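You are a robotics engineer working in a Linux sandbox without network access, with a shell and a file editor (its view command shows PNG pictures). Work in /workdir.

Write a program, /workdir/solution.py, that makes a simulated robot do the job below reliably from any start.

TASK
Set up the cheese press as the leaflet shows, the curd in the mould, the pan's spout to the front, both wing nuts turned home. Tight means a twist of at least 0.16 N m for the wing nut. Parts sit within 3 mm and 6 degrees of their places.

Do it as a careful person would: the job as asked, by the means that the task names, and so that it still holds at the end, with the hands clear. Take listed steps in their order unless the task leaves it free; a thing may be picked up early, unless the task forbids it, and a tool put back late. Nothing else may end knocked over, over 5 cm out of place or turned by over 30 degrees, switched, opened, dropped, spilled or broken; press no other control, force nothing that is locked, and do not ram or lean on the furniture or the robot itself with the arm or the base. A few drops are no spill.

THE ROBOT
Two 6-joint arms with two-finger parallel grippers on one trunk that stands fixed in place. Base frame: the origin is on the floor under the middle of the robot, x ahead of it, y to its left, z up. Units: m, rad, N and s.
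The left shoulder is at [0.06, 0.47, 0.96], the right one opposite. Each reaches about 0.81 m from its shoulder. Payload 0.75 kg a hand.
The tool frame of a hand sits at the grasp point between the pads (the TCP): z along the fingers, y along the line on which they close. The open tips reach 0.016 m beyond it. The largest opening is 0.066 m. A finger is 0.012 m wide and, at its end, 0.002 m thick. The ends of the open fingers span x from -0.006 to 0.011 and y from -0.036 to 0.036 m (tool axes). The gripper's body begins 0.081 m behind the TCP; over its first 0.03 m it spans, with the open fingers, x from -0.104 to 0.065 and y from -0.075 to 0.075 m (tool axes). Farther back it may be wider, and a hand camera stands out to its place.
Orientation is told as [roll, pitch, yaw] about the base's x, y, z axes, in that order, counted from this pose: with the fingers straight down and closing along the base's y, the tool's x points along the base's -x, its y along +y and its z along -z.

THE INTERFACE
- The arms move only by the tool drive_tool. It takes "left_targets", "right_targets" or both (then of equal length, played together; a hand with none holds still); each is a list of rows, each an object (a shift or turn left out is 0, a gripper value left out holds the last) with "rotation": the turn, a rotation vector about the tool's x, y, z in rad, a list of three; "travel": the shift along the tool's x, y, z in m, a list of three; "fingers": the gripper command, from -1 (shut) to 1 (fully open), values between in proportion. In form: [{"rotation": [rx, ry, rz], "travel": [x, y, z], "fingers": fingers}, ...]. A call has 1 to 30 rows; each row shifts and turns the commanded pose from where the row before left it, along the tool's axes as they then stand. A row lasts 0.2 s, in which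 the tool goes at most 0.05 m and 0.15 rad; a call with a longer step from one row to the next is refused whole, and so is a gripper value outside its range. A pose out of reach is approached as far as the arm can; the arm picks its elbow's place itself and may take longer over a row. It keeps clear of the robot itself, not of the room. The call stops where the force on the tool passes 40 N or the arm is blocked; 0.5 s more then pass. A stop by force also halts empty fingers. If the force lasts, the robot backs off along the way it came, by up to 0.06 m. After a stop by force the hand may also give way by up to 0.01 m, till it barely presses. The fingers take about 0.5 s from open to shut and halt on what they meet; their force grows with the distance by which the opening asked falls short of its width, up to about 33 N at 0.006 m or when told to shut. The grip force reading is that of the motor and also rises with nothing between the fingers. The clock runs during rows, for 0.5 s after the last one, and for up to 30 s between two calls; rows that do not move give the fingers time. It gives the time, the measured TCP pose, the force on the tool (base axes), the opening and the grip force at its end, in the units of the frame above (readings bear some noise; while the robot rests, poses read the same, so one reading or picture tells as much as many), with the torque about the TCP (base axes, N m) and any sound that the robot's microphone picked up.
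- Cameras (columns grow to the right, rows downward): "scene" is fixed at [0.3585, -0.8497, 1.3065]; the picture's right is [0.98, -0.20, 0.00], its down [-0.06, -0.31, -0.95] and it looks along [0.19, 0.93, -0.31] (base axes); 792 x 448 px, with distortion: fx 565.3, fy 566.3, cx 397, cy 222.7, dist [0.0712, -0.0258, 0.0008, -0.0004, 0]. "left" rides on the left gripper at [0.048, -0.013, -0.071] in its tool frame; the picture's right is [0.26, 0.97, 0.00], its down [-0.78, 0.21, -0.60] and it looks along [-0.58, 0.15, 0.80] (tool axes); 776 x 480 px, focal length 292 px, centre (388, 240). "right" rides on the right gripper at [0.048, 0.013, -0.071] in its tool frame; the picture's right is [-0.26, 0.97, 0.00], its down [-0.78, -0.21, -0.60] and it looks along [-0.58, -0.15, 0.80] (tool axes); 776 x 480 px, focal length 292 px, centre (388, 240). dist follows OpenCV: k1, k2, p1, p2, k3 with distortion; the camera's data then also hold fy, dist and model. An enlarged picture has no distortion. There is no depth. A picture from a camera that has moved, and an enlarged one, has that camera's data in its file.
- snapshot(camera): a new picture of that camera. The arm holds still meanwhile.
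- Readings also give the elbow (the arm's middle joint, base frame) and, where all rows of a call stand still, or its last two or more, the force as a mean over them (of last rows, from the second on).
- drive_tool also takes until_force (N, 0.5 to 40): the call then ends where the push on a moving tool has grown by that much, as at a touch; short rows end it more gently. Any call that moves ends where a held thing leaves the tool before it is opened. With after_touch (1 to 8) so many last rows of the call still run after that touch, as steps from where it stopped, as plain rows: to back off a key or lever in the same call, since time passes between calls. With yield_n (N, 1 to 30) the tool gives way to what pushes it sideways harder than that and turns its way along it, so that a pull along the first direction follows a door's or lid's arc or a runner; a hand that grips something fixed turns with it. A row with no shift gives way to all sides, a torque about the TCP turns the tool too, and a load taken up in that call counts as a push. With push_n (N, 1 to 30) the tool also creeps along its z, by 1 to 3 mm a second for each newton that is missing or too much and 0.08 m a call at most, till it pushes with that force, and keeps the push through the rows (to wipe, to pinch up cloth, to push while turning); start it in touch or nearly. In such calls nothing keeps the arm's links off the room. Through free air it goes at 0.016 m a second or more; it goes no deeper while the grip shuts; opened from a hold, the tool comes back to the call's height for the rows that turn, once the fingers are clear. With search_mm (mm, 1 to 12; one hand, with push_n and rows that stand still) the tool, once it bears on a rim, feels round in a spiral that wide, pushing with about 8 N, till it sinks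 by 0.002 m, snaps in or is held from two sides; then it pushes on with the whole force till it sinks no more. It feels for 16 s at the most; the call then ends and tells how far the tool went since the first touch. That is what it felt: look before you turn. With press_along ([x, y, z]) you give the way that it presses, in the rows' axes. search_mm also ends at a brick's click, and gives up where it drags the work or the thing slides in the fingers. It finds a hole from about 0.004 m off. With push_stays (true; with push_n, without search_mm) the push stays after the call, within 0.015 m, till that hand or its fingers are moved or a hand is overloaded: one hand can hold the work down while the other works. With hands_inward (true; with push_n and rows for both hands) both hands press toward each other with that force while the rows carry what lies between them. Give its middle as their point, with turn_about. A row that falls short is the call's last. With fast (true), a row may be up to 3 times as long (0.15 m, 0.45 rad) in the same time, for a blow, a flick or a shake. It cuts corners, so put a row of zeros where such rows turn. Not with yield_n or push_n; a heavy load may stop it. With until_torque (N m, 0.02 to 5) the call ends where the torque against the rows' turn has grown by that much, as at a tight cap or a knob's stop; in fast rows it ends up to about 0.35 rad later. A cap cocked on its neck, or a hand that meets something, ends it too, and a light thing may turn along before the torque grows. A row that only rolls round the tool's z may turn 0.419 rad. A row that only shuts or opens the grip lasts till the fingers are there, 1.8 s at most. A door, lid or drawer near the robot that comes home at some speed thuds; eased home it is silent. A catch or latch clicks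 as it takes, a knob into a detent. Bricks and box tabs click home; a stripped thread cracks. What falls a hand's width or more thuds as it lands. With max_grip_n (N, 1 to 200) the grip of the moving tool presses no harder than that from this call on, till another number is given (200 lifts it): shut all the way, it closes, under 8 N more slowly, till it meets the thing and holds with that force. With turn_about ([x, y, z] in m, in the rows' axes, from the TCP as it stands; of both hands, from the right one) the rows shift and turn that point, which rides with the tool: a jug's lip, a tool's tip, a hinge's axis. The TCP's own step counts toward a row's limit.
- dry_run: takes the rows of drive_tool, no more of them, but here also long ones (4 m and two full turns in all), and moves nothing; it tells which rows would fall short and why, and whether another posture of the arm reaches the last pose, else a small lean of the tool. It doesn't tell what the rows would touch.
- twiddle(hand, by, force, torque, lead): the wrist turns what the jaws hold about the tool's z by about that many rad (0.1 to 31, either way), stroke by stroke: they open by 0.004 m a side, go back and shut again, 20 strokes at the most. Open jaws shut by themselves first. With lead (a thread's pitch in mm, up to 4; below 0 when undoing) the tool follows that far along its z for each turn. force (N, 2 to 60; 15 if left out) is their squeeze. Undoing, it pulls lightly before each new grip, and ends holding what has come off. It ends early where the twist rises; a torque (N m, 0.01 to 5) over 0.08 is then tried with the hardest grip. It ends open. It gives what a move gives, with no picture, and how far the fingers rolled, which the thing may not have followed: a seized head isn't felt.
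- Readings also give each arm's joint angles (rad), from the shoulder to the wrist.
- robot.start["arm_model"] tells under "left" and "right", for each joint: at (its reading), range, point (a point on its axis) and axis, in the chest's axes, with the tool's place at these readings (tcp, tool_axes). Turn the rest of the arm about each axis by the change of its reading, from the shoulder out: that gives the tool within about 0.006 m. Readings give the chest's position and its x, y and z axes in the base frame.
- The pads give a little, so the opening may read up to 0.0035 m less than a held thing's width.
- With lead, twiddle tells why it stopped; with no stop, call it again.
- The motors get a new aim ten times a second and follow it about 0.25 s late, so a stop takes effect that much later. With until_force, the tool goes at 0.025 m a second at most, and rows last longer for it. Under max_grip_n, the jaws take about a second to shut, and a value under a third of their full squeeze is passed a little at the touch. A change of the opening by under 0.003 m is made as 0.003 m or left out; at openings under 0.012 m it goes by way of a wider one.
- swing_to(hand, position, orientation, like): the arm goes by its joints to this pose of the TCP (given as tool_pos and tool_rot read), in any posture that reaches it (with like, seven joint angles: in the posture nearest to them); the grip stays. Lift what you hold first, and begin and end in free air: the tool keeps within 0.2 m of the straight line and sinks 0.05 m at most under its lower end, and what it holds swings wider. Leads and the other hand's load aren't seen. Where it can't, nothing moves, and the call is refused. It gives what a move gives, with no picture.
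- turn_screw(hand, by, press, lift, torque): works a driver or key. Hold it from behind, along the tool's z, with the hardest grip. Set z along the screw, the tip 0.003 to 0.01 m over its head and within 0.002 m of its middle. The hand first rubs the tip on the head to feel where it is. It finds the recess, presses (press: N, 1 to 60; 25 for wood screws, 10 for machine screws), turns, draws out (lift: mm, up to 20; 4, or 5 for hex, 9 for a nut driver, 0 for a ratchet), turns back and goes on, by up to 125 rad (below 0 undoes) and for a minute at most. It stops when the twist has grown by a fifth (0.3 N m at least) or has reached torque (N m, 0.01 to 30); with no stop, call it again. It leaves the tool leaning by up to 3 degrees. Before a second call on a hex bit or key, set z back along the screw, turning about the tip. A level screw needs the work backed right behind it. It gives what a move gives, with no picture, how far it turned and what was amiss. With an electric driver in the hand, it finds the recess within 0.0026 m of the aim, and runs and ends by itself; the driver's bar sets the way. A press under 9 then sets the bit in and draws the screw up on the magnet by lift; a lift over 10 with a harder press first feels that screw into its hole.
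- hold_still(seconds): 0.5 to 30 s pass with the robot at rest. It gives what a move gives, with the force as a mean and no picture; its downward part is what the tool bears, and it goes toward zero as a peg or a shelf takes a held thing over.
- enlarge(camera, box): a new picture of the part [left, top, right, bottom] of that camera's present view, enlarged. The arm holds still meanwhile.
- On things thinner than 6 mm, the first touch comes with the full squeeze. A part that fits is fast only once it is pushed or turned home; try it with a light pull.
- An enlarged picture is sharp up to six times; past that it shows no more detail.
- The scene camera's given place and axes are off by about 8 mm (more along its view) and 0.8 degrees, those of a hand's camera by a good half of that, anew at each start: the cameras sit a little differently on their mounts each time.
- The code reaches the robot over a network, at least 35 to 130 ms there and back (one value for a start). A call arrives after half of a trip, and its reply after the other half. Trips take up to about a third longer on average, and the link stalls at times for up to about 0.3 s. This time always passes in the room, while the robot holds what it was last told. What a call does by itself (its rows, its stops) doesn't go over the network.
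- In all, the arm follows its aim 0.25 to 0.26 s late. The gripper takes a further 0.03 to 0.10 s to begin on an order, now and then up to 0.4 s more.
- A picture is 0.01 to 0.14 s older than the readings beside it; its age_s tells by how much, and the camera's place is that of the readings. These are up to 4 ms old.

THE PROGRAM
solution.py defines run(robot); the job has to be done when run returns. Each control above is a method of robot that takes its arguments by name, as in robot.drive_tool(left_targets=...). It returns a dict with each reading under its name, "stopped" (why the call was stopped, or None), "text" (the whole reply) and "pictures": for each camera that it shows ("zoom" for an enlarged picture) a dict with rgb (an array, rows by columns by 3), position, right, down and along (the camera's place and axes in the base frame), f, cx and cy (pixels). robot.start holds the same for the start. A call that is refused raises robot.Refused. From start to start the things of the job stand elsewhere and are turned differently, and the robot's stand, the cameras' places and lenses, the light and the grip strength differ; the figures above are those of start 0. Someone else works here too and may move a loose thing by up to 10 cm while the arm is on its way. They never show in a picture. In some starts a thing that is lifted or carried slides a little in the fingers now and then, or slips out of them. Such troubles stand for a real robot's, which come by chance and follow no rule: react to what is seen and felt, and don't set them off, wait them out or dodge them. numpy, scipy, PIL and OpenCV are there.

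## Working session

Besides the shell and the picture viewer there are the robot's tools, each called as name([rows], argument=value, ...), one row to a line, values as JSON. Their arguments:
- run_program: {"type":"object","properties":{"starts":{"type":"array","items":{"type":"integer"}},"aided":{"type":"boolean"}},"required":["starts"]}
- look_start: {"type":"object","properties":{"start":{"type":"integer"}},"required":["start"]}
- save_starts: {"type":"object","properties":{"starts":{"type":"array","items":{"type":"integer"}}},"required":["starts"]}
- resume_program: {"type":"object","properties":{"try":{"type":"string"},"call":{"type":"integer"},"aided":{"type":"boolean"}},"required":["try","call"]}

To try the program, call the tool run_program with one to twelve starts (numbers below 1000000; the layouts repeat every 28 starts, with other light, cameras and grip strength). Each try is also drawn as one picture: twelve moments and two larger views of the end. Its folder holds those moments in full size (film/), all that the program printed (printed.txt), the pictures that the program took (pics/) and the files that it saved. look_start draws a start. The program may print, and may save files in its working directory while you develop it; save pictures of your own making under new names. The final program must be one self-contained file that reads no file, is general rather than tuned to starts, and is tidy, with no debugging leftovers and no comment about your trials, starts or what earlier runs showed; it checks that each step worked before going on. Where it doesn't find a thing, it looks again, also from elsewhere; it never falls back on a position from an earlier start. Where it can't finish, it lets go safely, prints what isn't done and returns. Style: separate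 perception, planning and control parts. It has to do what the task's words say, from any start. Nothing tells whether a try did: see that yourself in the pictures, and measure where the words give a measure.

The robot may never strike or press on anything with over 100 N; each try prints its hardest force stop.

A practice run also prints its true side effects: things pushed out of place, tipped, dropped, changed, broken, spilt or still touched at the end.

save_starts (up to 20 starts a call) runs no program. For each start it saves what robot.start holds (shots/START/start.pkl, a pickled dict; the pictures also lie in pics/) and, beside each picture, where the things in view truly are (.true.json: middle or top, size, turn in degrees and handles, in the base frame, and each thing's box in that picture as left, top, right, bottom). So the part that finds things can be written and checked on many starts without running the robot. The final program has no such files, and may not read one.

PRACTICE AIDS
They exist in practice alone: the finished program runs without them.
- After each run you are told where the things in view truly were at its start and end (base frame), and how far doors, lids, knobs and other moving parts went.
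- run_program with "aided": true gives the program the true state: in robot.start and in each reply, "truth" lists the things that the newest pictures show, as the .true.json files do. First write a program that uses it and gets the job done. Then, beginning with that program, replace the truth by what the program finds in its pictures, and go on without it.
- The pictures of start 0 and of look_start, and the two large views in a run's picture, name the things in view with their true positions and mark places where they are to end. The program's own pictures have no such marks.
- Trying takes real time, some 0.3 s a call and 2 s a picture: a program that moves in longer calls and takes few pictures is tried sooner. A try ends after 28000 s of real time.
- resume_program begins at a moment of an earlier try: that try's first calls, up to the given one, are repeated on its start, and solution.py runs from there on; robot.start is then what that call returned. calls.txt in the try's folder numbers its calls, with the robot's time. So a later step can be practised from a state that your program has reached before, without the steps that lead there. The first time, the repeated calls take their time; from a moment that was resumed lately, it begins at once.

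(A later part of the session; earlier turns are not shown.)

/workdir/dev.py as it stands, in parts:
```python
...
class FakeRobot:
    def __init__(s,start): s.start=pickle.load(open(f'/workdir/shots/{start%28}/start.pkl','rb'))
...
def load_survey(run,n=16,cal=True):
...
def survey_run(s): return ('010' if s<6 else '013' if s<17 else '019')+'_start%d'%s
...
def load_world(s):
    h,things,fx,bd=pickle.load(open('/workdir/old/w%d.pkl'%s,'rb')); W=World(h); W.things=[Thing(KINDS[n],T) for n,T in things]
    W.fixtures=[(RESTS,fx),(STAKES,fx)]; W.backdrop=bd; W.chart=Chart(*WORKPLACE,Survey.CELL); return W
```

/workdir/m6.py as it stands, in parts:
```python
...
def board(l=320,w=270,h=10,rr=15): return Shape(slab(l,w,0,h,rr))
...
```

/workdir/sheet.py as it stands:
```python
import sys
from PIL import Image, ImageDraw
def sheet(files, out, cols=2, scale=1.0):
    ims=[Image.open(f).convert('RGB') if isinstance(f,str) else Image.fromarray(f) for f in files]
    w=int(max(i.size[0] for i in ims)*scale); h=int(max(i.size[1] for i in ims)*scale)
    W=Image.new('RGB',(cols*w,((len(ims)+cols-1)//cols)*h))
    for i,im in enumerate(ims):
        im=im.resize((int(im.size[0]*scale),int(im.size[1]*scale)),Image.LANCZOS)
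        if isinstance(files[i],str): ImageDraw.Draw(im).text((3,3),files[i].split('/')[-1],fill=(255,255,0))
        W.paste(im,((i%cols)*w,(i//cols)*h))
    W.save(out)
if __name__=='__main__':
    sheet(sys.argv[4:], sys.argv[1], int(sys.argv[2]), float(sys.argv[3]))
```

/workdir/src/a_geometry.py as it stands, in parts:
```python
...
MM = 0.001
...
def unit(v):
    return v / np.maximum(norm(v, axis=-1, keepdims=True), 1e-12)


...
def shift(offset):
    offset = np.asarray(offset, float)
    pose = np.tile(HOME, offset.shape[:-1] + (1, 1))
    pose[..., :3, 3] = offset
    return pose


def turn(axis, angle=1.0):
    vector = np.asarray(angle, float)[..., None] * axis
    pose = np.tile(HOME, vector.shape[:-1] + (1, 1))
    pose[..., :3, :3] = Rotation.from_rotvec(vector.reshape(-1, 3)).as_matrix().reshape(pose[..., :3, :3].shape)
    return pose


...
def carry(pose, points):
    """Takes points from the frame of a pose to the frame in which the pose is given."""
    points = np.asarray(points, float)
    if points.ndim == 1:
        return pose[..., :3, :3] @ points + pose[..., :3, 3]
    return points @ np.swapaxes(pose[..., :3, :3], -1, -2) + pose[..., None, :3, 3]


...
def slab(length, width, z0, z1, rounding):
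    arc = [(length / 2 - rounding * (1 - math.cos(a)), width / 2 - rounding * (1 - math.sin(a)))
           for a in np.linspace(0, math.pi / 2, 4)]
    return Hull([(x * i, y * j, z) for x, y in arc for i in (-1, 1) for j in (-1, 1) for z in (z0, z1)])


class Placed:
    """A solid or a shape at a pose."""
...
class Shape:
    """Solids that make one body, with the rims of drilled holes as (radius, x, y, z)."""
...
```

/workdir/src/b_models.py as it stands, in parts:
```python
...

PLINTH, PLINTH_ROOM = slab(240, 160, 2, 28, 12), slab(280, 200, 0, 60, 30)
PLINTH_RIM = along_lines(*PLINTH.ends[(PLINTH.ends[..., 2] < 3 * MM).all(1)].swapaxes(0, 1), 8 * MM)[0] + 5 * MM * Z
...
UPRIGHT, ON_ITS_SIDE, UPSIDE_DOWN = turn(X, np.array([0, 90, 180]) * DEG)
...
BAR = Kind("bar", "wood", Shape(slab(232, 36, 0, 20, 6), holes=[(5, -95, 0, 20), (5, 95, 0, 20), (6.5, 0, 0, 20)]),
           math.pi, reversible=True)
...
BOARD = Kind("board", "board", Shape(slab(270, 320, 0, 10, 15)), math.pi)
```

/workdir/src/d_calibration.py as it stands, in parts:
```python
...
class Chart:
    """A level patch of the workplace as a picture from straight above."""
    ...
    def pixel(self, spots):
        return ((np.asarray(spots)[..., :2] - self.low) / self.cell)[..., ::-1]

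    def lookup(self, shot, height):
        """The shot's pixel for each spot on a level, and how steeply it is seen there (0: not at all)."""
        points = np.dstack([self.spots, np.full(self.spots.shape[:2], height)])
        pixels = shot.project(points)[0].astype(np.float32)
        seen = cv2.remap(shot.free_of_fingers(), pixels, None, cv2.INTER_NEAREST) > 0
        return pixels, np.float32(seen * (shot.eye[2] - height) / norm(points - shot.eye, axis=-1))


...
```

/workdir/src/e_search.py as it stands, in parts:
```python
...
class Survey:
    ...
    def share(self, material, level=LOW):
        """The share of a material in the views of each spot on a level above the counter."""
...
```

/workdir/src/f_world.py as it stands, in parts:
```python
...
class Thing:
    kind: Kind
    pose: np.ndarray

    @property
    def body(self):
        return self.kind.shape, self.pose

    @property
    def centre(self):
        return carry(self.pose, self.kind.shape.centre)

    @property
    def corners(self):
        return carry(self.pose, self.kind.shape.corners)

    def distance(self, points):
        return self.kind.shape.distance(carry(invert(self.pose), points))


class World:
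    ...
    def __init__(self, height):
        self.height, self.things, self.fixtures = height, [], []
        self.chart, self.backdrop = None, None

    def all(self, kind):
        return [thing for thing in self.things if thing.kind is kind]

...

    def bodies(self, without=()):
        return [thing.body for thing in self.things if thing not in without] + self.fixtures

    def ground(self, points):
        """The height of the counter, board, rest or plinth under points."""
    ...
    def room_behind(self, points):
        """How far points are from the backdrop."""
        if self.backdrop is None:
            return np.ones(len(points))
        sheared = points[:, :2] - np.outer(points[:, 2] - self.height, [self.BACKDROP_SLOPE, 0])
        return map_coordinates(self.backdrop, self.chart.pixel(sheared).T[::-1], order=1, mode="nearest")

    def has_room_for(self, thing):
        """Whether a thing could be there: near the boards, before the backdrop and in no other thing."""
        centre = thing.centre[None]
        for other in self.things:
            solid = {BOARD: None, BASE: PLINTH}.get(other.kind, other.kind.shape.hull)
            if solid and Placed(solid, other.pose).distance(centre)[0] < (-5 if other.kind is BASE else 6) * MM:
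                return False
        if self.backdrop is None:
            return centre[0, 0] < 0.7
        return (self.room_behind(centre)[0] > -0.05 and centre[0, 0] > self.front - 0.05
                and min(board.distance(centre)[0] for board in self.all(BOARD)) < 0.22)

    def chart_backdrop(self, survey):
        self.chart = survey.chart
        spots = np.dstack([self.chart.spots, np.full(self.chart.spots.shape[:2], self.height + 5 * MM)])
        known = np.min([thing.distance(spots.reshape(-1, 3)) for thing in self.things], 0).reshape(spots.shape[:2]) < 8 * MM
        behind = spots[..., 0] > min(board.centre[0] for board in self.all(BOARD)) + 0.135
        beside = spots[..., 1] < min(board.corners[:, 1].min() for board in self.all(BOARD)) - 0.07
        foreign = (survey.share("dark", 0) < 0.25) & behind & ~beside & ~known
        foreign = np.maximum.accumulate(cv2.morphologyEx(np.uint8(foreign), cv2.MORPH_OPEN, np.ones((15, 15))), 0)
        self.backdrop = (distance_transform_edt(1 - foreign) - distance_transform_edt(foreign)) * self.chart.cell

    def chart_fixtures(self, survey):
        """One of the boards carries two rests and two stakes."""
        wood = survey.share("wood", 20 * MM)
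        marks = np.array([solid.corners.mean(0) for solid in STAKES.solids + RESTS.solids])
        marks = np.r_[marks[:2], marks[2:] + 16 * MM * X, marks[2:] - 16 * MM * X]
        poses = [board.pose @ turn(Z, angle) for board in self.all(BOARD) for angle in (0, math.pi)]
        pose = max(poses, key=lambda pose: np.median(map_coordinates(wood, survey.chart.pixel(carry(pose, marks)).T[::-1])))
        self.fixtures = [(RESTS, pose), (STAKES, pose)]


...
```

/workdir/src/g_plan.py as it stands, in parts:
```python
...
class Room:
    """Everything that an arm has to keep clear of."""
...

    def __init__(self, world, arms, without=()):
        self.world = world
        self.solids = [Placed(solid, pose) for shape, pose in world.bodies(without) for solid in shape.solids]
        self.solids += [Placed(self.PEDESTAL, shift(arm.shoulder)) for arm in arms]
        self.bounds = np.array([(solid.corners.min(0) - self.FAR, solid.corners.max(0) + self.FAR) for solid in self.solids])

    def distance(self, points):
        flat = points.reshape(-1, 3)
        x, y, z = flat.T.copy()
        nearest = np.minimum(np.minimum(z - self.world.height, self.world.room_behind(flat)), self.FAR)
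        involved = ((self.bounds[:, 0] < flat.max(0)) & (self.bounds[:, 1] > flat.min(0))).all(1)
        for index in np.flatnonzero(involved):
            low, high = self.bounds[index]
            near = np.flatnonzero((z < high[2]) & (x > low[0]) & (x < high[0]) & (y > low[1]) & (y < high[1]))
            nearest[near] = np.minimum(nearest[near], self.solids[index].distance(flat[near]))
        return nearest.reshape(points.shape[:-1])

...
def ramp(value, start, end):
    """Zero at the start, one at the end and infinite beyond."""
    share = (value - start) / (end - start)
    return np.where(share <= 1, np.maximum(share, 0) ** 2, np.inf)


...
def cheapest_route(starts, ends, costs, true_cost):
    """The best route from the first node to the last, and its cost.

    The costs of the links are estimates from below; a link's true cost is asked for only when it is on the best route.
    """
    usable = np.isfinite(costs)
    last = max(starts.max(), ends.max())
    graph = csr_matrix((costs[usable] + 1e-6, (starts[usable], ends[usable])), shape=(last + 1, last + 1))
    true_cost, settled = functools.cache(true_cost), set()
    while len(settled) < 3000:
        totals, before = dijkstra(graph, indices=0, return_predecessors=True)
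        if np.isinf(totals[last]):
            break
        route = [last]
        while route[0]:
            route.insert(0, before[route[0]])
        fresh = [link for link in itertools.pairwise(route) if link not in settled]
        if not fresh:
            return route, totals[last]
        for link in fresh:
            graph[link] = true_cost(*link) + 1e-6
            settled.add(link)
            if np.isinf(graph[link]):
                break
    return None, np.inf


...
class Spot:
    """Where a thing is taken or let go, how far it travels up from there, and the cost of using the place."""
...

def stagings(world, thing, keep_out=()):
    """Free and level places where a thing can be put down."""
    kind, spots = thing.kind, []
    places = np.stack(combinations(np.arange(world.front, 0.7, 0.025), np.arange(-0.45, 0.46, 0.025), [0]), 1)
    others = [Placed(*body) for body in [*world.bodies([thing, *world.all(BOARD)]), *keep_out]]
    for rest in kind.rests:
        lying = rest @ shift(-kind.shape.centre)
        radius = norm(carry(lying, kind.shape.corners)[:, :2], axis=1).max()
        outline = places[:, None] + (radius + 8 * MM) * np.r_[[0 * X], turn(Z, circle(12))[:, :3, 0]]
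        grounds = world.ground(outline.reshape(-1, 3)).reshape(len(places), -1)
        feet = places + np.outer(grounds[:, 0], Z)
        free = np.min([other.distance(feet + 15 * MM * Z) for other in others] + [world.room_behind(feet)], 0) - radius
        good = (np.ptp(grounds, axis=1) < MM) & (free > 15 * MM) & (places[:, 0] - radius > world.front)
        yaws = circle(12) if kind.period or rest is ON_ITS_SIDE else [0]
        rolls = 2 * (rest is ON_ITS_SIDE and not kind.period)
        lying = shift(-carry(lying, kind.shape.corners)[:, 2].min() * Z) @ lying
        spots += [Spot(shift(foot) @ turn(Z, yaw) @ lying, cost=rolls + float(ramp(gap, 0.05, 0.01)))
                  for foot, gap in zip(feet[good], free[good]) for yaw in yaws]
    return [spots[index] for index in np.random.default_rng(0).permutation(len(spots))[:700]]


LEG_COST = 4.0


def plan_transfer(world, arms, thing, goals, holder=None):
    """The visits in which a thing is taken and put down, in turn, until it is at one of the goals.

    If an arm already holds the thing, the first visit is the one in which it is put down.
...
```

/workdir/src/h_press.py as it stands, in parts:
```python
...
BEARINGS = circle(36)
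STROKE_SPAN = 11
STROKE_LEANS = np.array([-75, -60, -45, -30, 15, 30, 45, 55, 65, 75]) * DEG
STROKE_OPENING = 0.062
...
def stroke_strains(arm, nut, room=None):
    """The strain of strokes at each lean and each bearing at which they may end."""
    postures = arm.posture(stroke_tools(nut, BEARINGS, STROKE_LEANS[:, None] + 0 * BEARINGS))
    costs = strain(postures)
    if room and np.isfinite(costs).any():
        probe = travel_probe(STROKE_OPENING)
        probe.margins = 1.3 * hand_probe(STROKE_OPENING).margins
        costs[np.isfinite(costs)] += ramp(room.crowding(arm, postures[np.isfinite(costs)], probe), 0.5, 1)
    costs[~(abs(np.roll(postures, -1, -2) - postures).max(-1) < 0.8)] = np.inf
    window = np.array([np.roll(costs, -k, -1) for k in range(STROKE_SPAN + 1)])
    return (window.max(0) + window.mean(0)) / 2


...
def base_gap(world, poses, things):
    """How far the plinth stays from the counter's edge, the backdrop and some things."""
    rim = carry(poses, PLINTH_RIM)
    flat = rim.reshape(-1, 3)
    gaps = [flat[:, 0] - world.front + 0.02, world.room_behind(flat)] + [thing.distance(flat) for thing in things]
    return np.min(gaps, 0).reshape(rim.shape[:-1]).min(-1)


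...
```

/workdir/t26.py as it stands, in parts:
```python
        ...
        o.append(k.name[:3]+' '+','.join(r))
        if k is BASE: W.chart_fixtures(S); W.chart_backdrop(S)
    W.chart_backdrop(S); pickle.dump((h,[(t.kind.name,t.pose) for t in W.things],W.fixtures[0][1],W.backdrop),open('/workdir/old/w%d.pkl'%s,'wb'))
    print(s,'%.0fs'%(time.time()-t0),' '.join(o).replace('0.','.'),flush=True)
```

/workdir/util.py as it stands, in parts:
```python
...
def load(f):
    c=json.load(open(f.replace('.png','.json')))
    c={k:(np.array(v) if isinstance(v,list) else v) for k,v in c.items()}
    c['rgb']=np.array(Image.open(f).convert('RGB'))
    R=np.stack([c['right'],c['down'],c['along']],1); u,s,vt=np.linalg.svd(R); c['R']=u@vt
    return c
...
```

```bash
cd /workdir; python3 - <<'E'
s=open('src/g_plan.py').read()
s=s.replace('''            settled.add(link)
            if np.isinf(graph[link]):
                break
''','''        settled.update(fresh)
''')
s=s.replace("while len(settled) < 3000:","while len(settled) < 2000:")
a=s.index('def stagings('); b=s.index('LEG_COST =')
s=s[:a]+'''def stagings(world, thing, keep_out=()):
    """Free and level places where a thing can be put down, most of them where both arms get."""
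    kind, chance, spots = thing.kind, np.random.default_rng(0), []
    others = Room(world, [], [thing, *world.all(BOARD)], keep_out)
    skin = kind.shape.skin(kind.shape.radius / 5)
    skin = skin[chance.permutation(len(skin))[:60]]
    for rest in kind.rests:
        count = 8000 if kind.shape.radius > 0.05 else 2500
        poses = turn(Z, chance.uniform(0, 2 * math.pi, count)) @ rest @ shift(-kind.shape.centre)
        poses[:, 0, 3] += chance.uniform(world.front, 0.72, count)
        poses[:, 1, 3] += chance.normal(0, chance.choice([0.1, 0.4], count)).clip(-0.65, 0.65)
        centres = carry(poses, kind.shape.centre)
        stand = centres[:, None] + (carry(poses, skin) - centres[:, None]) * (0.4 if kind is BAR else 1)
        stand += 6 * MM * unit((stand - centres[:, None]) * [1, 1, 0])
        grounds = world.ground(stand.reshape(-1, 3)).reshape(count, -1)
        poses[:, 2, 3] += grounds[:, 0] - carry(poses[0], kind.shape.corners)[:, 2].min()
        poses = poses[(np.ptp(grounds, axis=1) < MM) & (stand[..., 0].min(1) > world.front - 0.01)]
        points = carry(poses, skin)
        level = world.ground(points.reshape(-1, 3)).reshape(len(poses), -1).max(1) < points[..., 2].min(1) + MM
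        gaps = others.distance(points, floor=False).min(1)
        rolls = 2 * (rest is ON_ITS_SIDE and not kind.period)
        spots += [Spot(pose, cost=rolls + cost) for pose, cost in zip(poses[level], ramp(gaps[level], 0.04, 0.012))
                  if np.isfinite(cost)][:500]
    return spots


'''+s[b:]
s=s.replace('''    def __init__(self, world, arms, without=()):
        self.world = world
        self.solids = [Placed(solid, pose) for shape, pose in world.bodies(without) for solid in shape.solids]
''','''    def __init__(self, world, arms, without=(), more=()):
        self.world = world
        self.solids = [Placed(solid, pose) for shape, pose in [*world.bodies(without), *more] for solid in shape.solids]
''')
s=s.replace('''    def distance(self, points):
        flat = points.reshape(-1, 3)
        x, y, z = flat.T.copy()
        nearest = np.minimum(np.minimum(z - self.world.height, self.world.room_behind(flat)), self.FAR)
''','''    def distance(self, points, floor=True):
        flat = points.reshape(-1, 3)
        x, y, z = flat.T.copy()
        nearest = np.minimum(self.world.room_behind(flat), self.FAR)
        if floor:
            nearest = np.minimum(nearest, z - self.world.height)
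''')
open('src/g_plan.py','w').write(s)
s=open('src/b_models.py').read()
s=s.replace("slab(280, 200, 0, 60, 30)","Shape(slab(280, 200, -10, 60, 30))")
open('src/b_models.py','w').write(s)
s=open('src/h_press.py').read()
s=s.replace("STROKE_SPAN = 11","STROKE_SPAN = 10")
s=s.replace("[-75, -60, -45, -30, 15, 30, 45, 55, 65, 75]","[-75, -60, -45, -30, 15, 30, 45, 55, 65, 75, 85]")
s=s.replace('''    costs[~(abs(np.roll(postures, -1, -2) - postures).max(-1) < 0.8)] = np.inf
    window = np.array([np.roll(costs, -k, -1) for k in range(STROKE_SPAN + 1)])
    return (window.max(0) + window.mean(0)) / 2
''','''    window = (np.arange(len(BEARINGS))[:, None] + np.arange(STROKE_SPAN + 1)) % len(BEARINGS)
    jumps = abs(np.roll(postures, -1, -2) - postures).max(-1)[..., window[:, :-1]].max(-1)
    return np.where(jumps < 0.8, (costs[..., window].max(-1) + costs[..., window].mean(-1)) / 2, np.inf)
''')
s=s.replace("flat[:, 0] - world.front + 0.02,","flat[:, 0] - world.front + 0.04,")
open('src/h_press.py','w').write(s)
E
cat > t25.py <<'E'
exec(open('dev.py').read())
I=[]
for s in (0,1,3,5,9,12,20):
    W=load_world(s); arms,shots,h=load_survey(survey_run(s)); ch=Chart([.2,-.85],[.9,.85],.002); acc=0; tot=1e-6
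    for sh in shots:
        p,st=ch.lookup(sh,h); w=(st**8)[...,None]; acc=acc+w*cv2.remap(sh.rgb,p,None,cv2.INTER_LINEAR); tot=tot+w
    im=np.uint8(acc/tot); r=int(ch.pixel(np.array([W.front,0]))[1]); im[r,::4]=(255,0,255)
    for k in range(1,5): im[r-5*k,400:450:2]=(255,255,0)
    im[abs(W.backdrop)<.0025]=(0,255,255)
    I.append(im[::-1,::-1])
sheet(I,'/tmp/s.png',2)
E
python3 t25.py;  cat /tmp/d1.txt
```

```text
7 50s boa .74,.66 bas .64 gri .65 fol .68 pan .58 cur .63 bar .83 mou .63 nut .62,.48 pus .66 was .67,.66 spr .64,.64
8 49s boa .80,.64 bas .67 gri .61 fol .67 pan .55 cur .58 bar .85 mou .57 nut .61,.63 pus .65 was .67,.68 spr .68,.45
11 38s boa .70,.69? bas .67 gri .63 fol .72 pan .57 cur .63 bar .83 mou .56 nut .66,.61 pus .65 was .70,.69 spr .61,.65
14 63s boa .78,.62 bas .61 gri .48 fol .54 pan .46 cur .55 bar .78 mou .51 nut .53,.42 pus .61 was .60,.58 spr .50,.57
15 47s boa .75,.72 bas .67 gri .66 fol .69 pan .58 cur .57 bar .74 mou .64 nut .58,.50 pus .51 was .60,.57 spr .52,.36
0 54s boa .80,.65 bas .70 gri .59 fol .68 pan .56 cur .56 bar .80 mou .57 nut .65,.56 pus .67 was .70,.69 spr .64,.46
```

View /tmp/s.png

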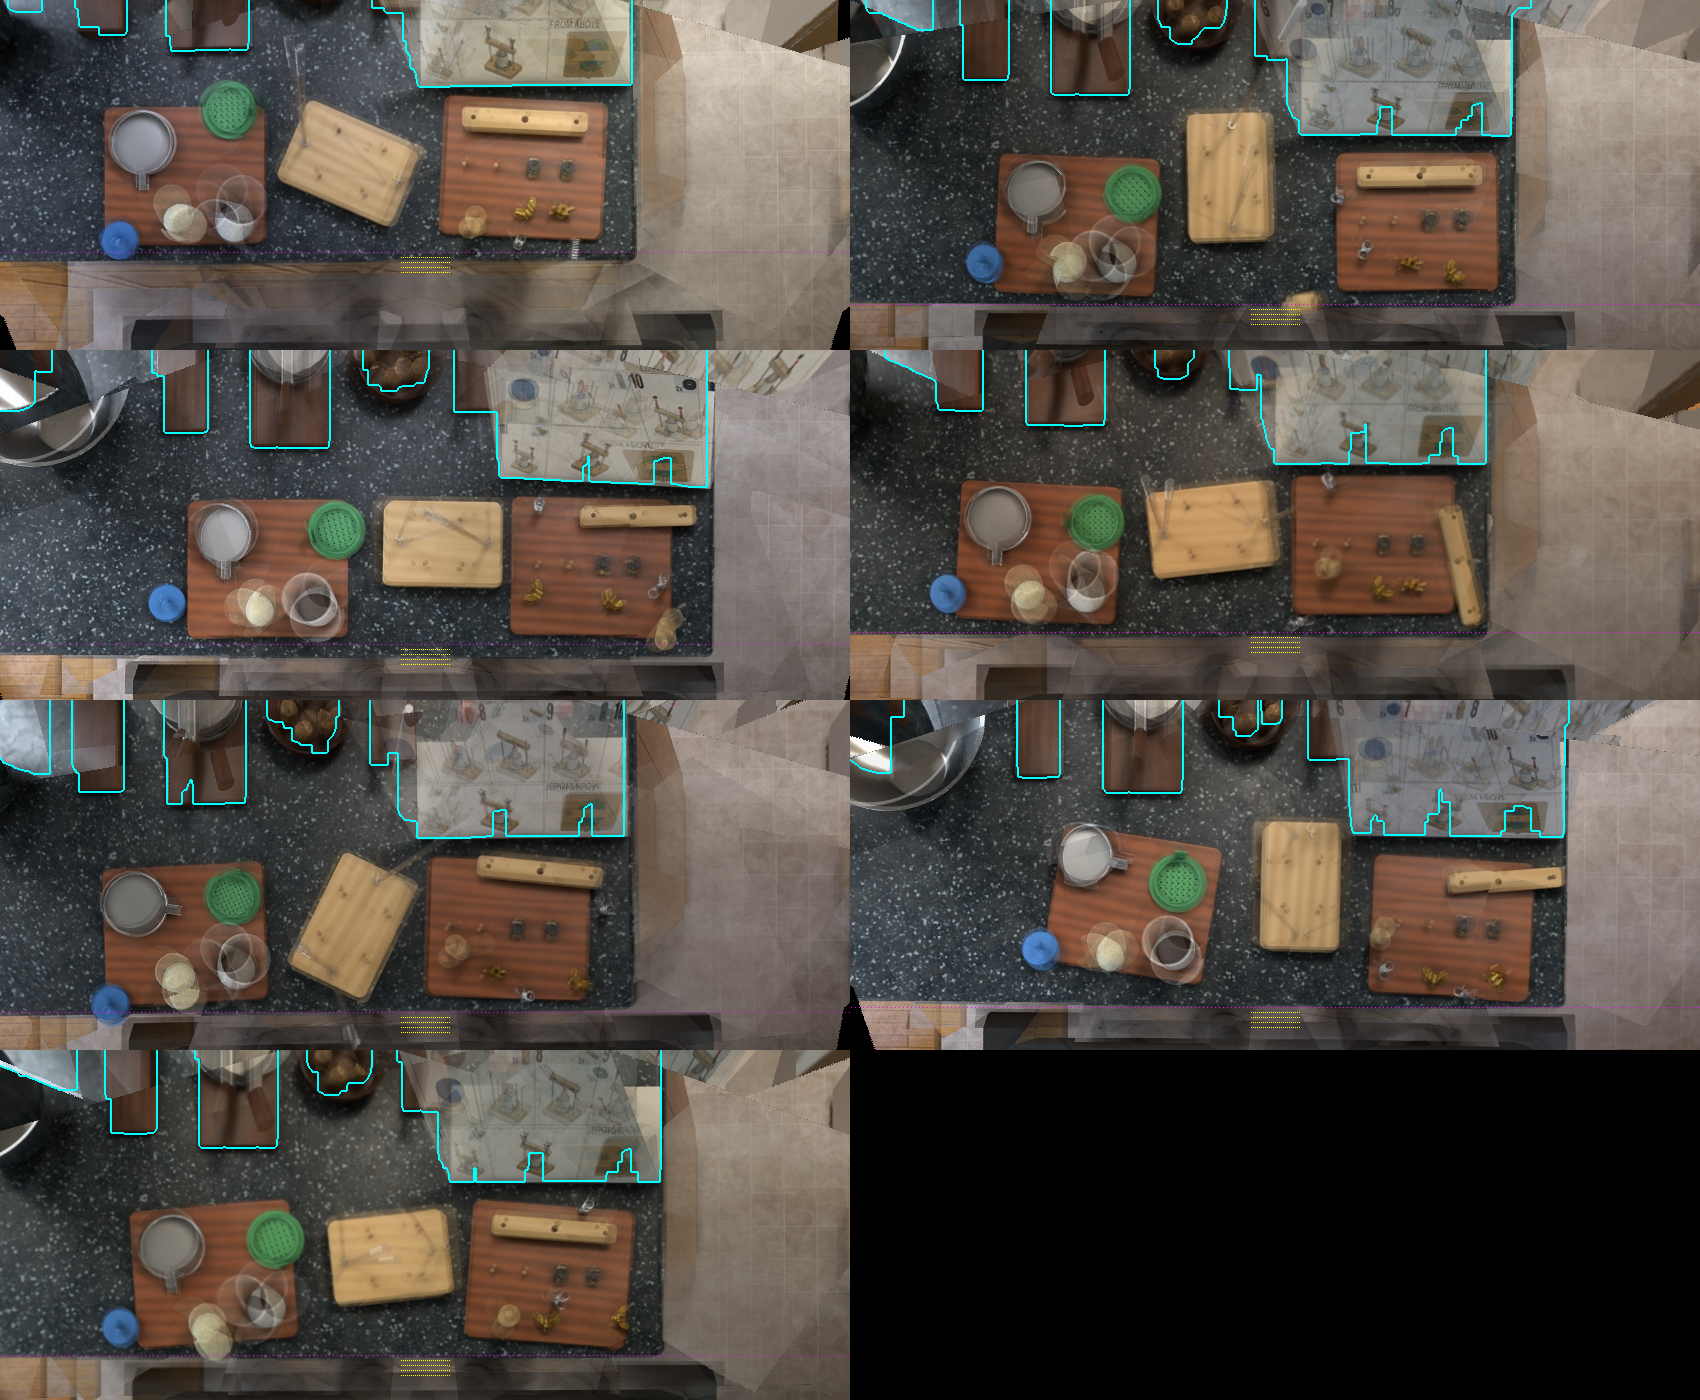

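```bash
cd /workdir; pkill -f t26.py; python3 - <<'E'
s=open('src/f_world.py').read()
a=s.index("    @property\n    def front"); b=s.index("    def bodies(self")
s=s[:a]+s[b:]
s=s.replace("        self.chart, self.backdrop = None, None\n","        self.front, self.side = None, None\n        self.chart, self.backdrop = None, None\n")
a=s.index("    def chart_backdrop"); b=s.index("    def chart_fixtures")
s=s[:a]+'''    def chart_counter(self, survey):
        """Finds the counter's edges, which are a little beyond the boards, and the backdrop."""
        self.chart, dark = survey.chart, survey.share("dark", 0)
        spots = np.dstack([self.chart.spots, np.full(self.chart.spots.shape[:2], self.height + 5 * MM)])
        x, y = spots[:, 0, 0], spots[0, :, 1]
        near, self.side = np.min([board.corners[:, :2].min(0) for board in self.all(BOARD)], 0)
        beyond = (np.median(dark[:, abs(y) < 0.3], axis=1) < 0.5) & (x < near - 0.01)
        self.front = np.clip(x[beyond].max(initial=0), near - 0.045, near - 0.012)
        known = np.min([thing.distance(spots.reshape(-1, 3)) for thing in self.things], 0).reshape(dark.shape) < 8 * MM
        behind = np.outer(x > min(board.centre[0] for board in self.all(BOARD)) + 0.135, y > self.side - 0.07)
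        foreign = cv2.morphologyEx(np.uint8((dark < 0.25) & behind & ~known), cv2.MORPH_OPEN, np.ones((15, 15)))
        foreign = cv2.morphologyEx(np.maximum.accumulate(foreign, 0), cv2.MORPH_CLOSE, np.ones((1, 41)))
        self.backdrop = (distance_transform_edt(1 - foreign) - distance_transform_edt(foreign)) * self.chart.cell

'''+s[b:]
s=s.replace("centre[0, 0] > self.front - 0.05","centre[0, 0] > self.front - 0.02")
open('src/f_world.py','w').write(s)
s=open('src/h_press.py').read()
s=s.replace("flat[:, 0] - world.front + 0.04,","flat[:, 0] - world.front + 0.022,")
open('src/h_press.py','w').write(s)
s=open('src/g_plan.py').read()
s=s.replace("(stand[..., 0].min(1) > world.front - 0.01)]","(stand[..., :2].min(1) > [world.front + 0.005, world.side]).all(1)]")
open('src/g_plan.py','w').write(s)
s=open('t26.py').read().replace('chart_backdrop','chart_counter').replace("W.backdrop),open","W.backdrop,W.front,W.side),open").replace("print(s,","print(s,'%.3f'%(min(b.corners[:,0].min() for b in W.all(BOARD))-W.front),")
open('t26.py','w').write(s)
s=open('dev.py').read().replace("h,things,fx,bd=pickle","h,things,fx,bd,fr,sd=pickle").replace("W.backdrop=bd;","W.backdrop=bd; W.front=fr; W.side=sd;")
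open('dev.py','w').write(s)
E
(python3 t26.py $(seq 0 2 27) > /tmp/d1.txt 2>&1 &); (python3 t26.py $(seq 1 2 27) > /tmp/d2.txt 2>&1 &); grep -h -o '"text": "[^"]*"' runs/018_start7/*.json 2>/dev/null | head -2; ls runs/018_start7; python3 - <<'E'
import pickle,glob
seen=set()
for f in sorted(glob.glob('/workdir/runs/*/log.pkl')):
    for e in pickle.load(open(f,'rb')):
        st=e.get('stopped')
        if st and st[:25] not in seen: seen.add(st[:25]); print(f,e['n'],e['name'],st); print('   ',e['text'][:400].replace('\n',' | '))
        t=e.get('text','')
        for k in ('fall short','out of reach','falls short'):
            if k in t and k not in seen: seen.add(k); print(f,e['n'],'TEXT',t[:500].replace('\n',' | '))
E
```

```text
calls.txt
film
film.png
log.pkl
pics
printed.txt
solution.py
/workdir/runs/005_start3/log.pkl 55 TEXT time_s: 44.0 | left_tool_pos: [0.399, 0.2687, 1.1206] | left_tool_rot: [0.009, 0.295, -0.396] | left_force: [-9.9, 6.3, -7.5] | left_moment: [-0.17, -0.22, 0.01] | left_width: 0.0659 | left_finger_force: 0.0 | left_joint angles: [0.522, 0.384, 0.0, 0.862, 0.035, 2.19, 0.14] | left_elbow: [0.2049, 0.3869, 1.2161] | left hand out of reach, approached as far as the arm can: row 5 (row 5: joint 5 at its end (1 is at the shoulder); short by 0.021 m and 0.105 rad) | right_tool_pos: [0.3276, -0.3497, 1.1284] | right_tool_ro
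/workdir/runs/006_start3/log.pkl 127 TEXT right hand would fall short: row 1 (row 1: joint 5 at its end (1 is at the shoulder); short by 0.412 m and 0.0 rad; no clear posture reaches the last pose from here)
```

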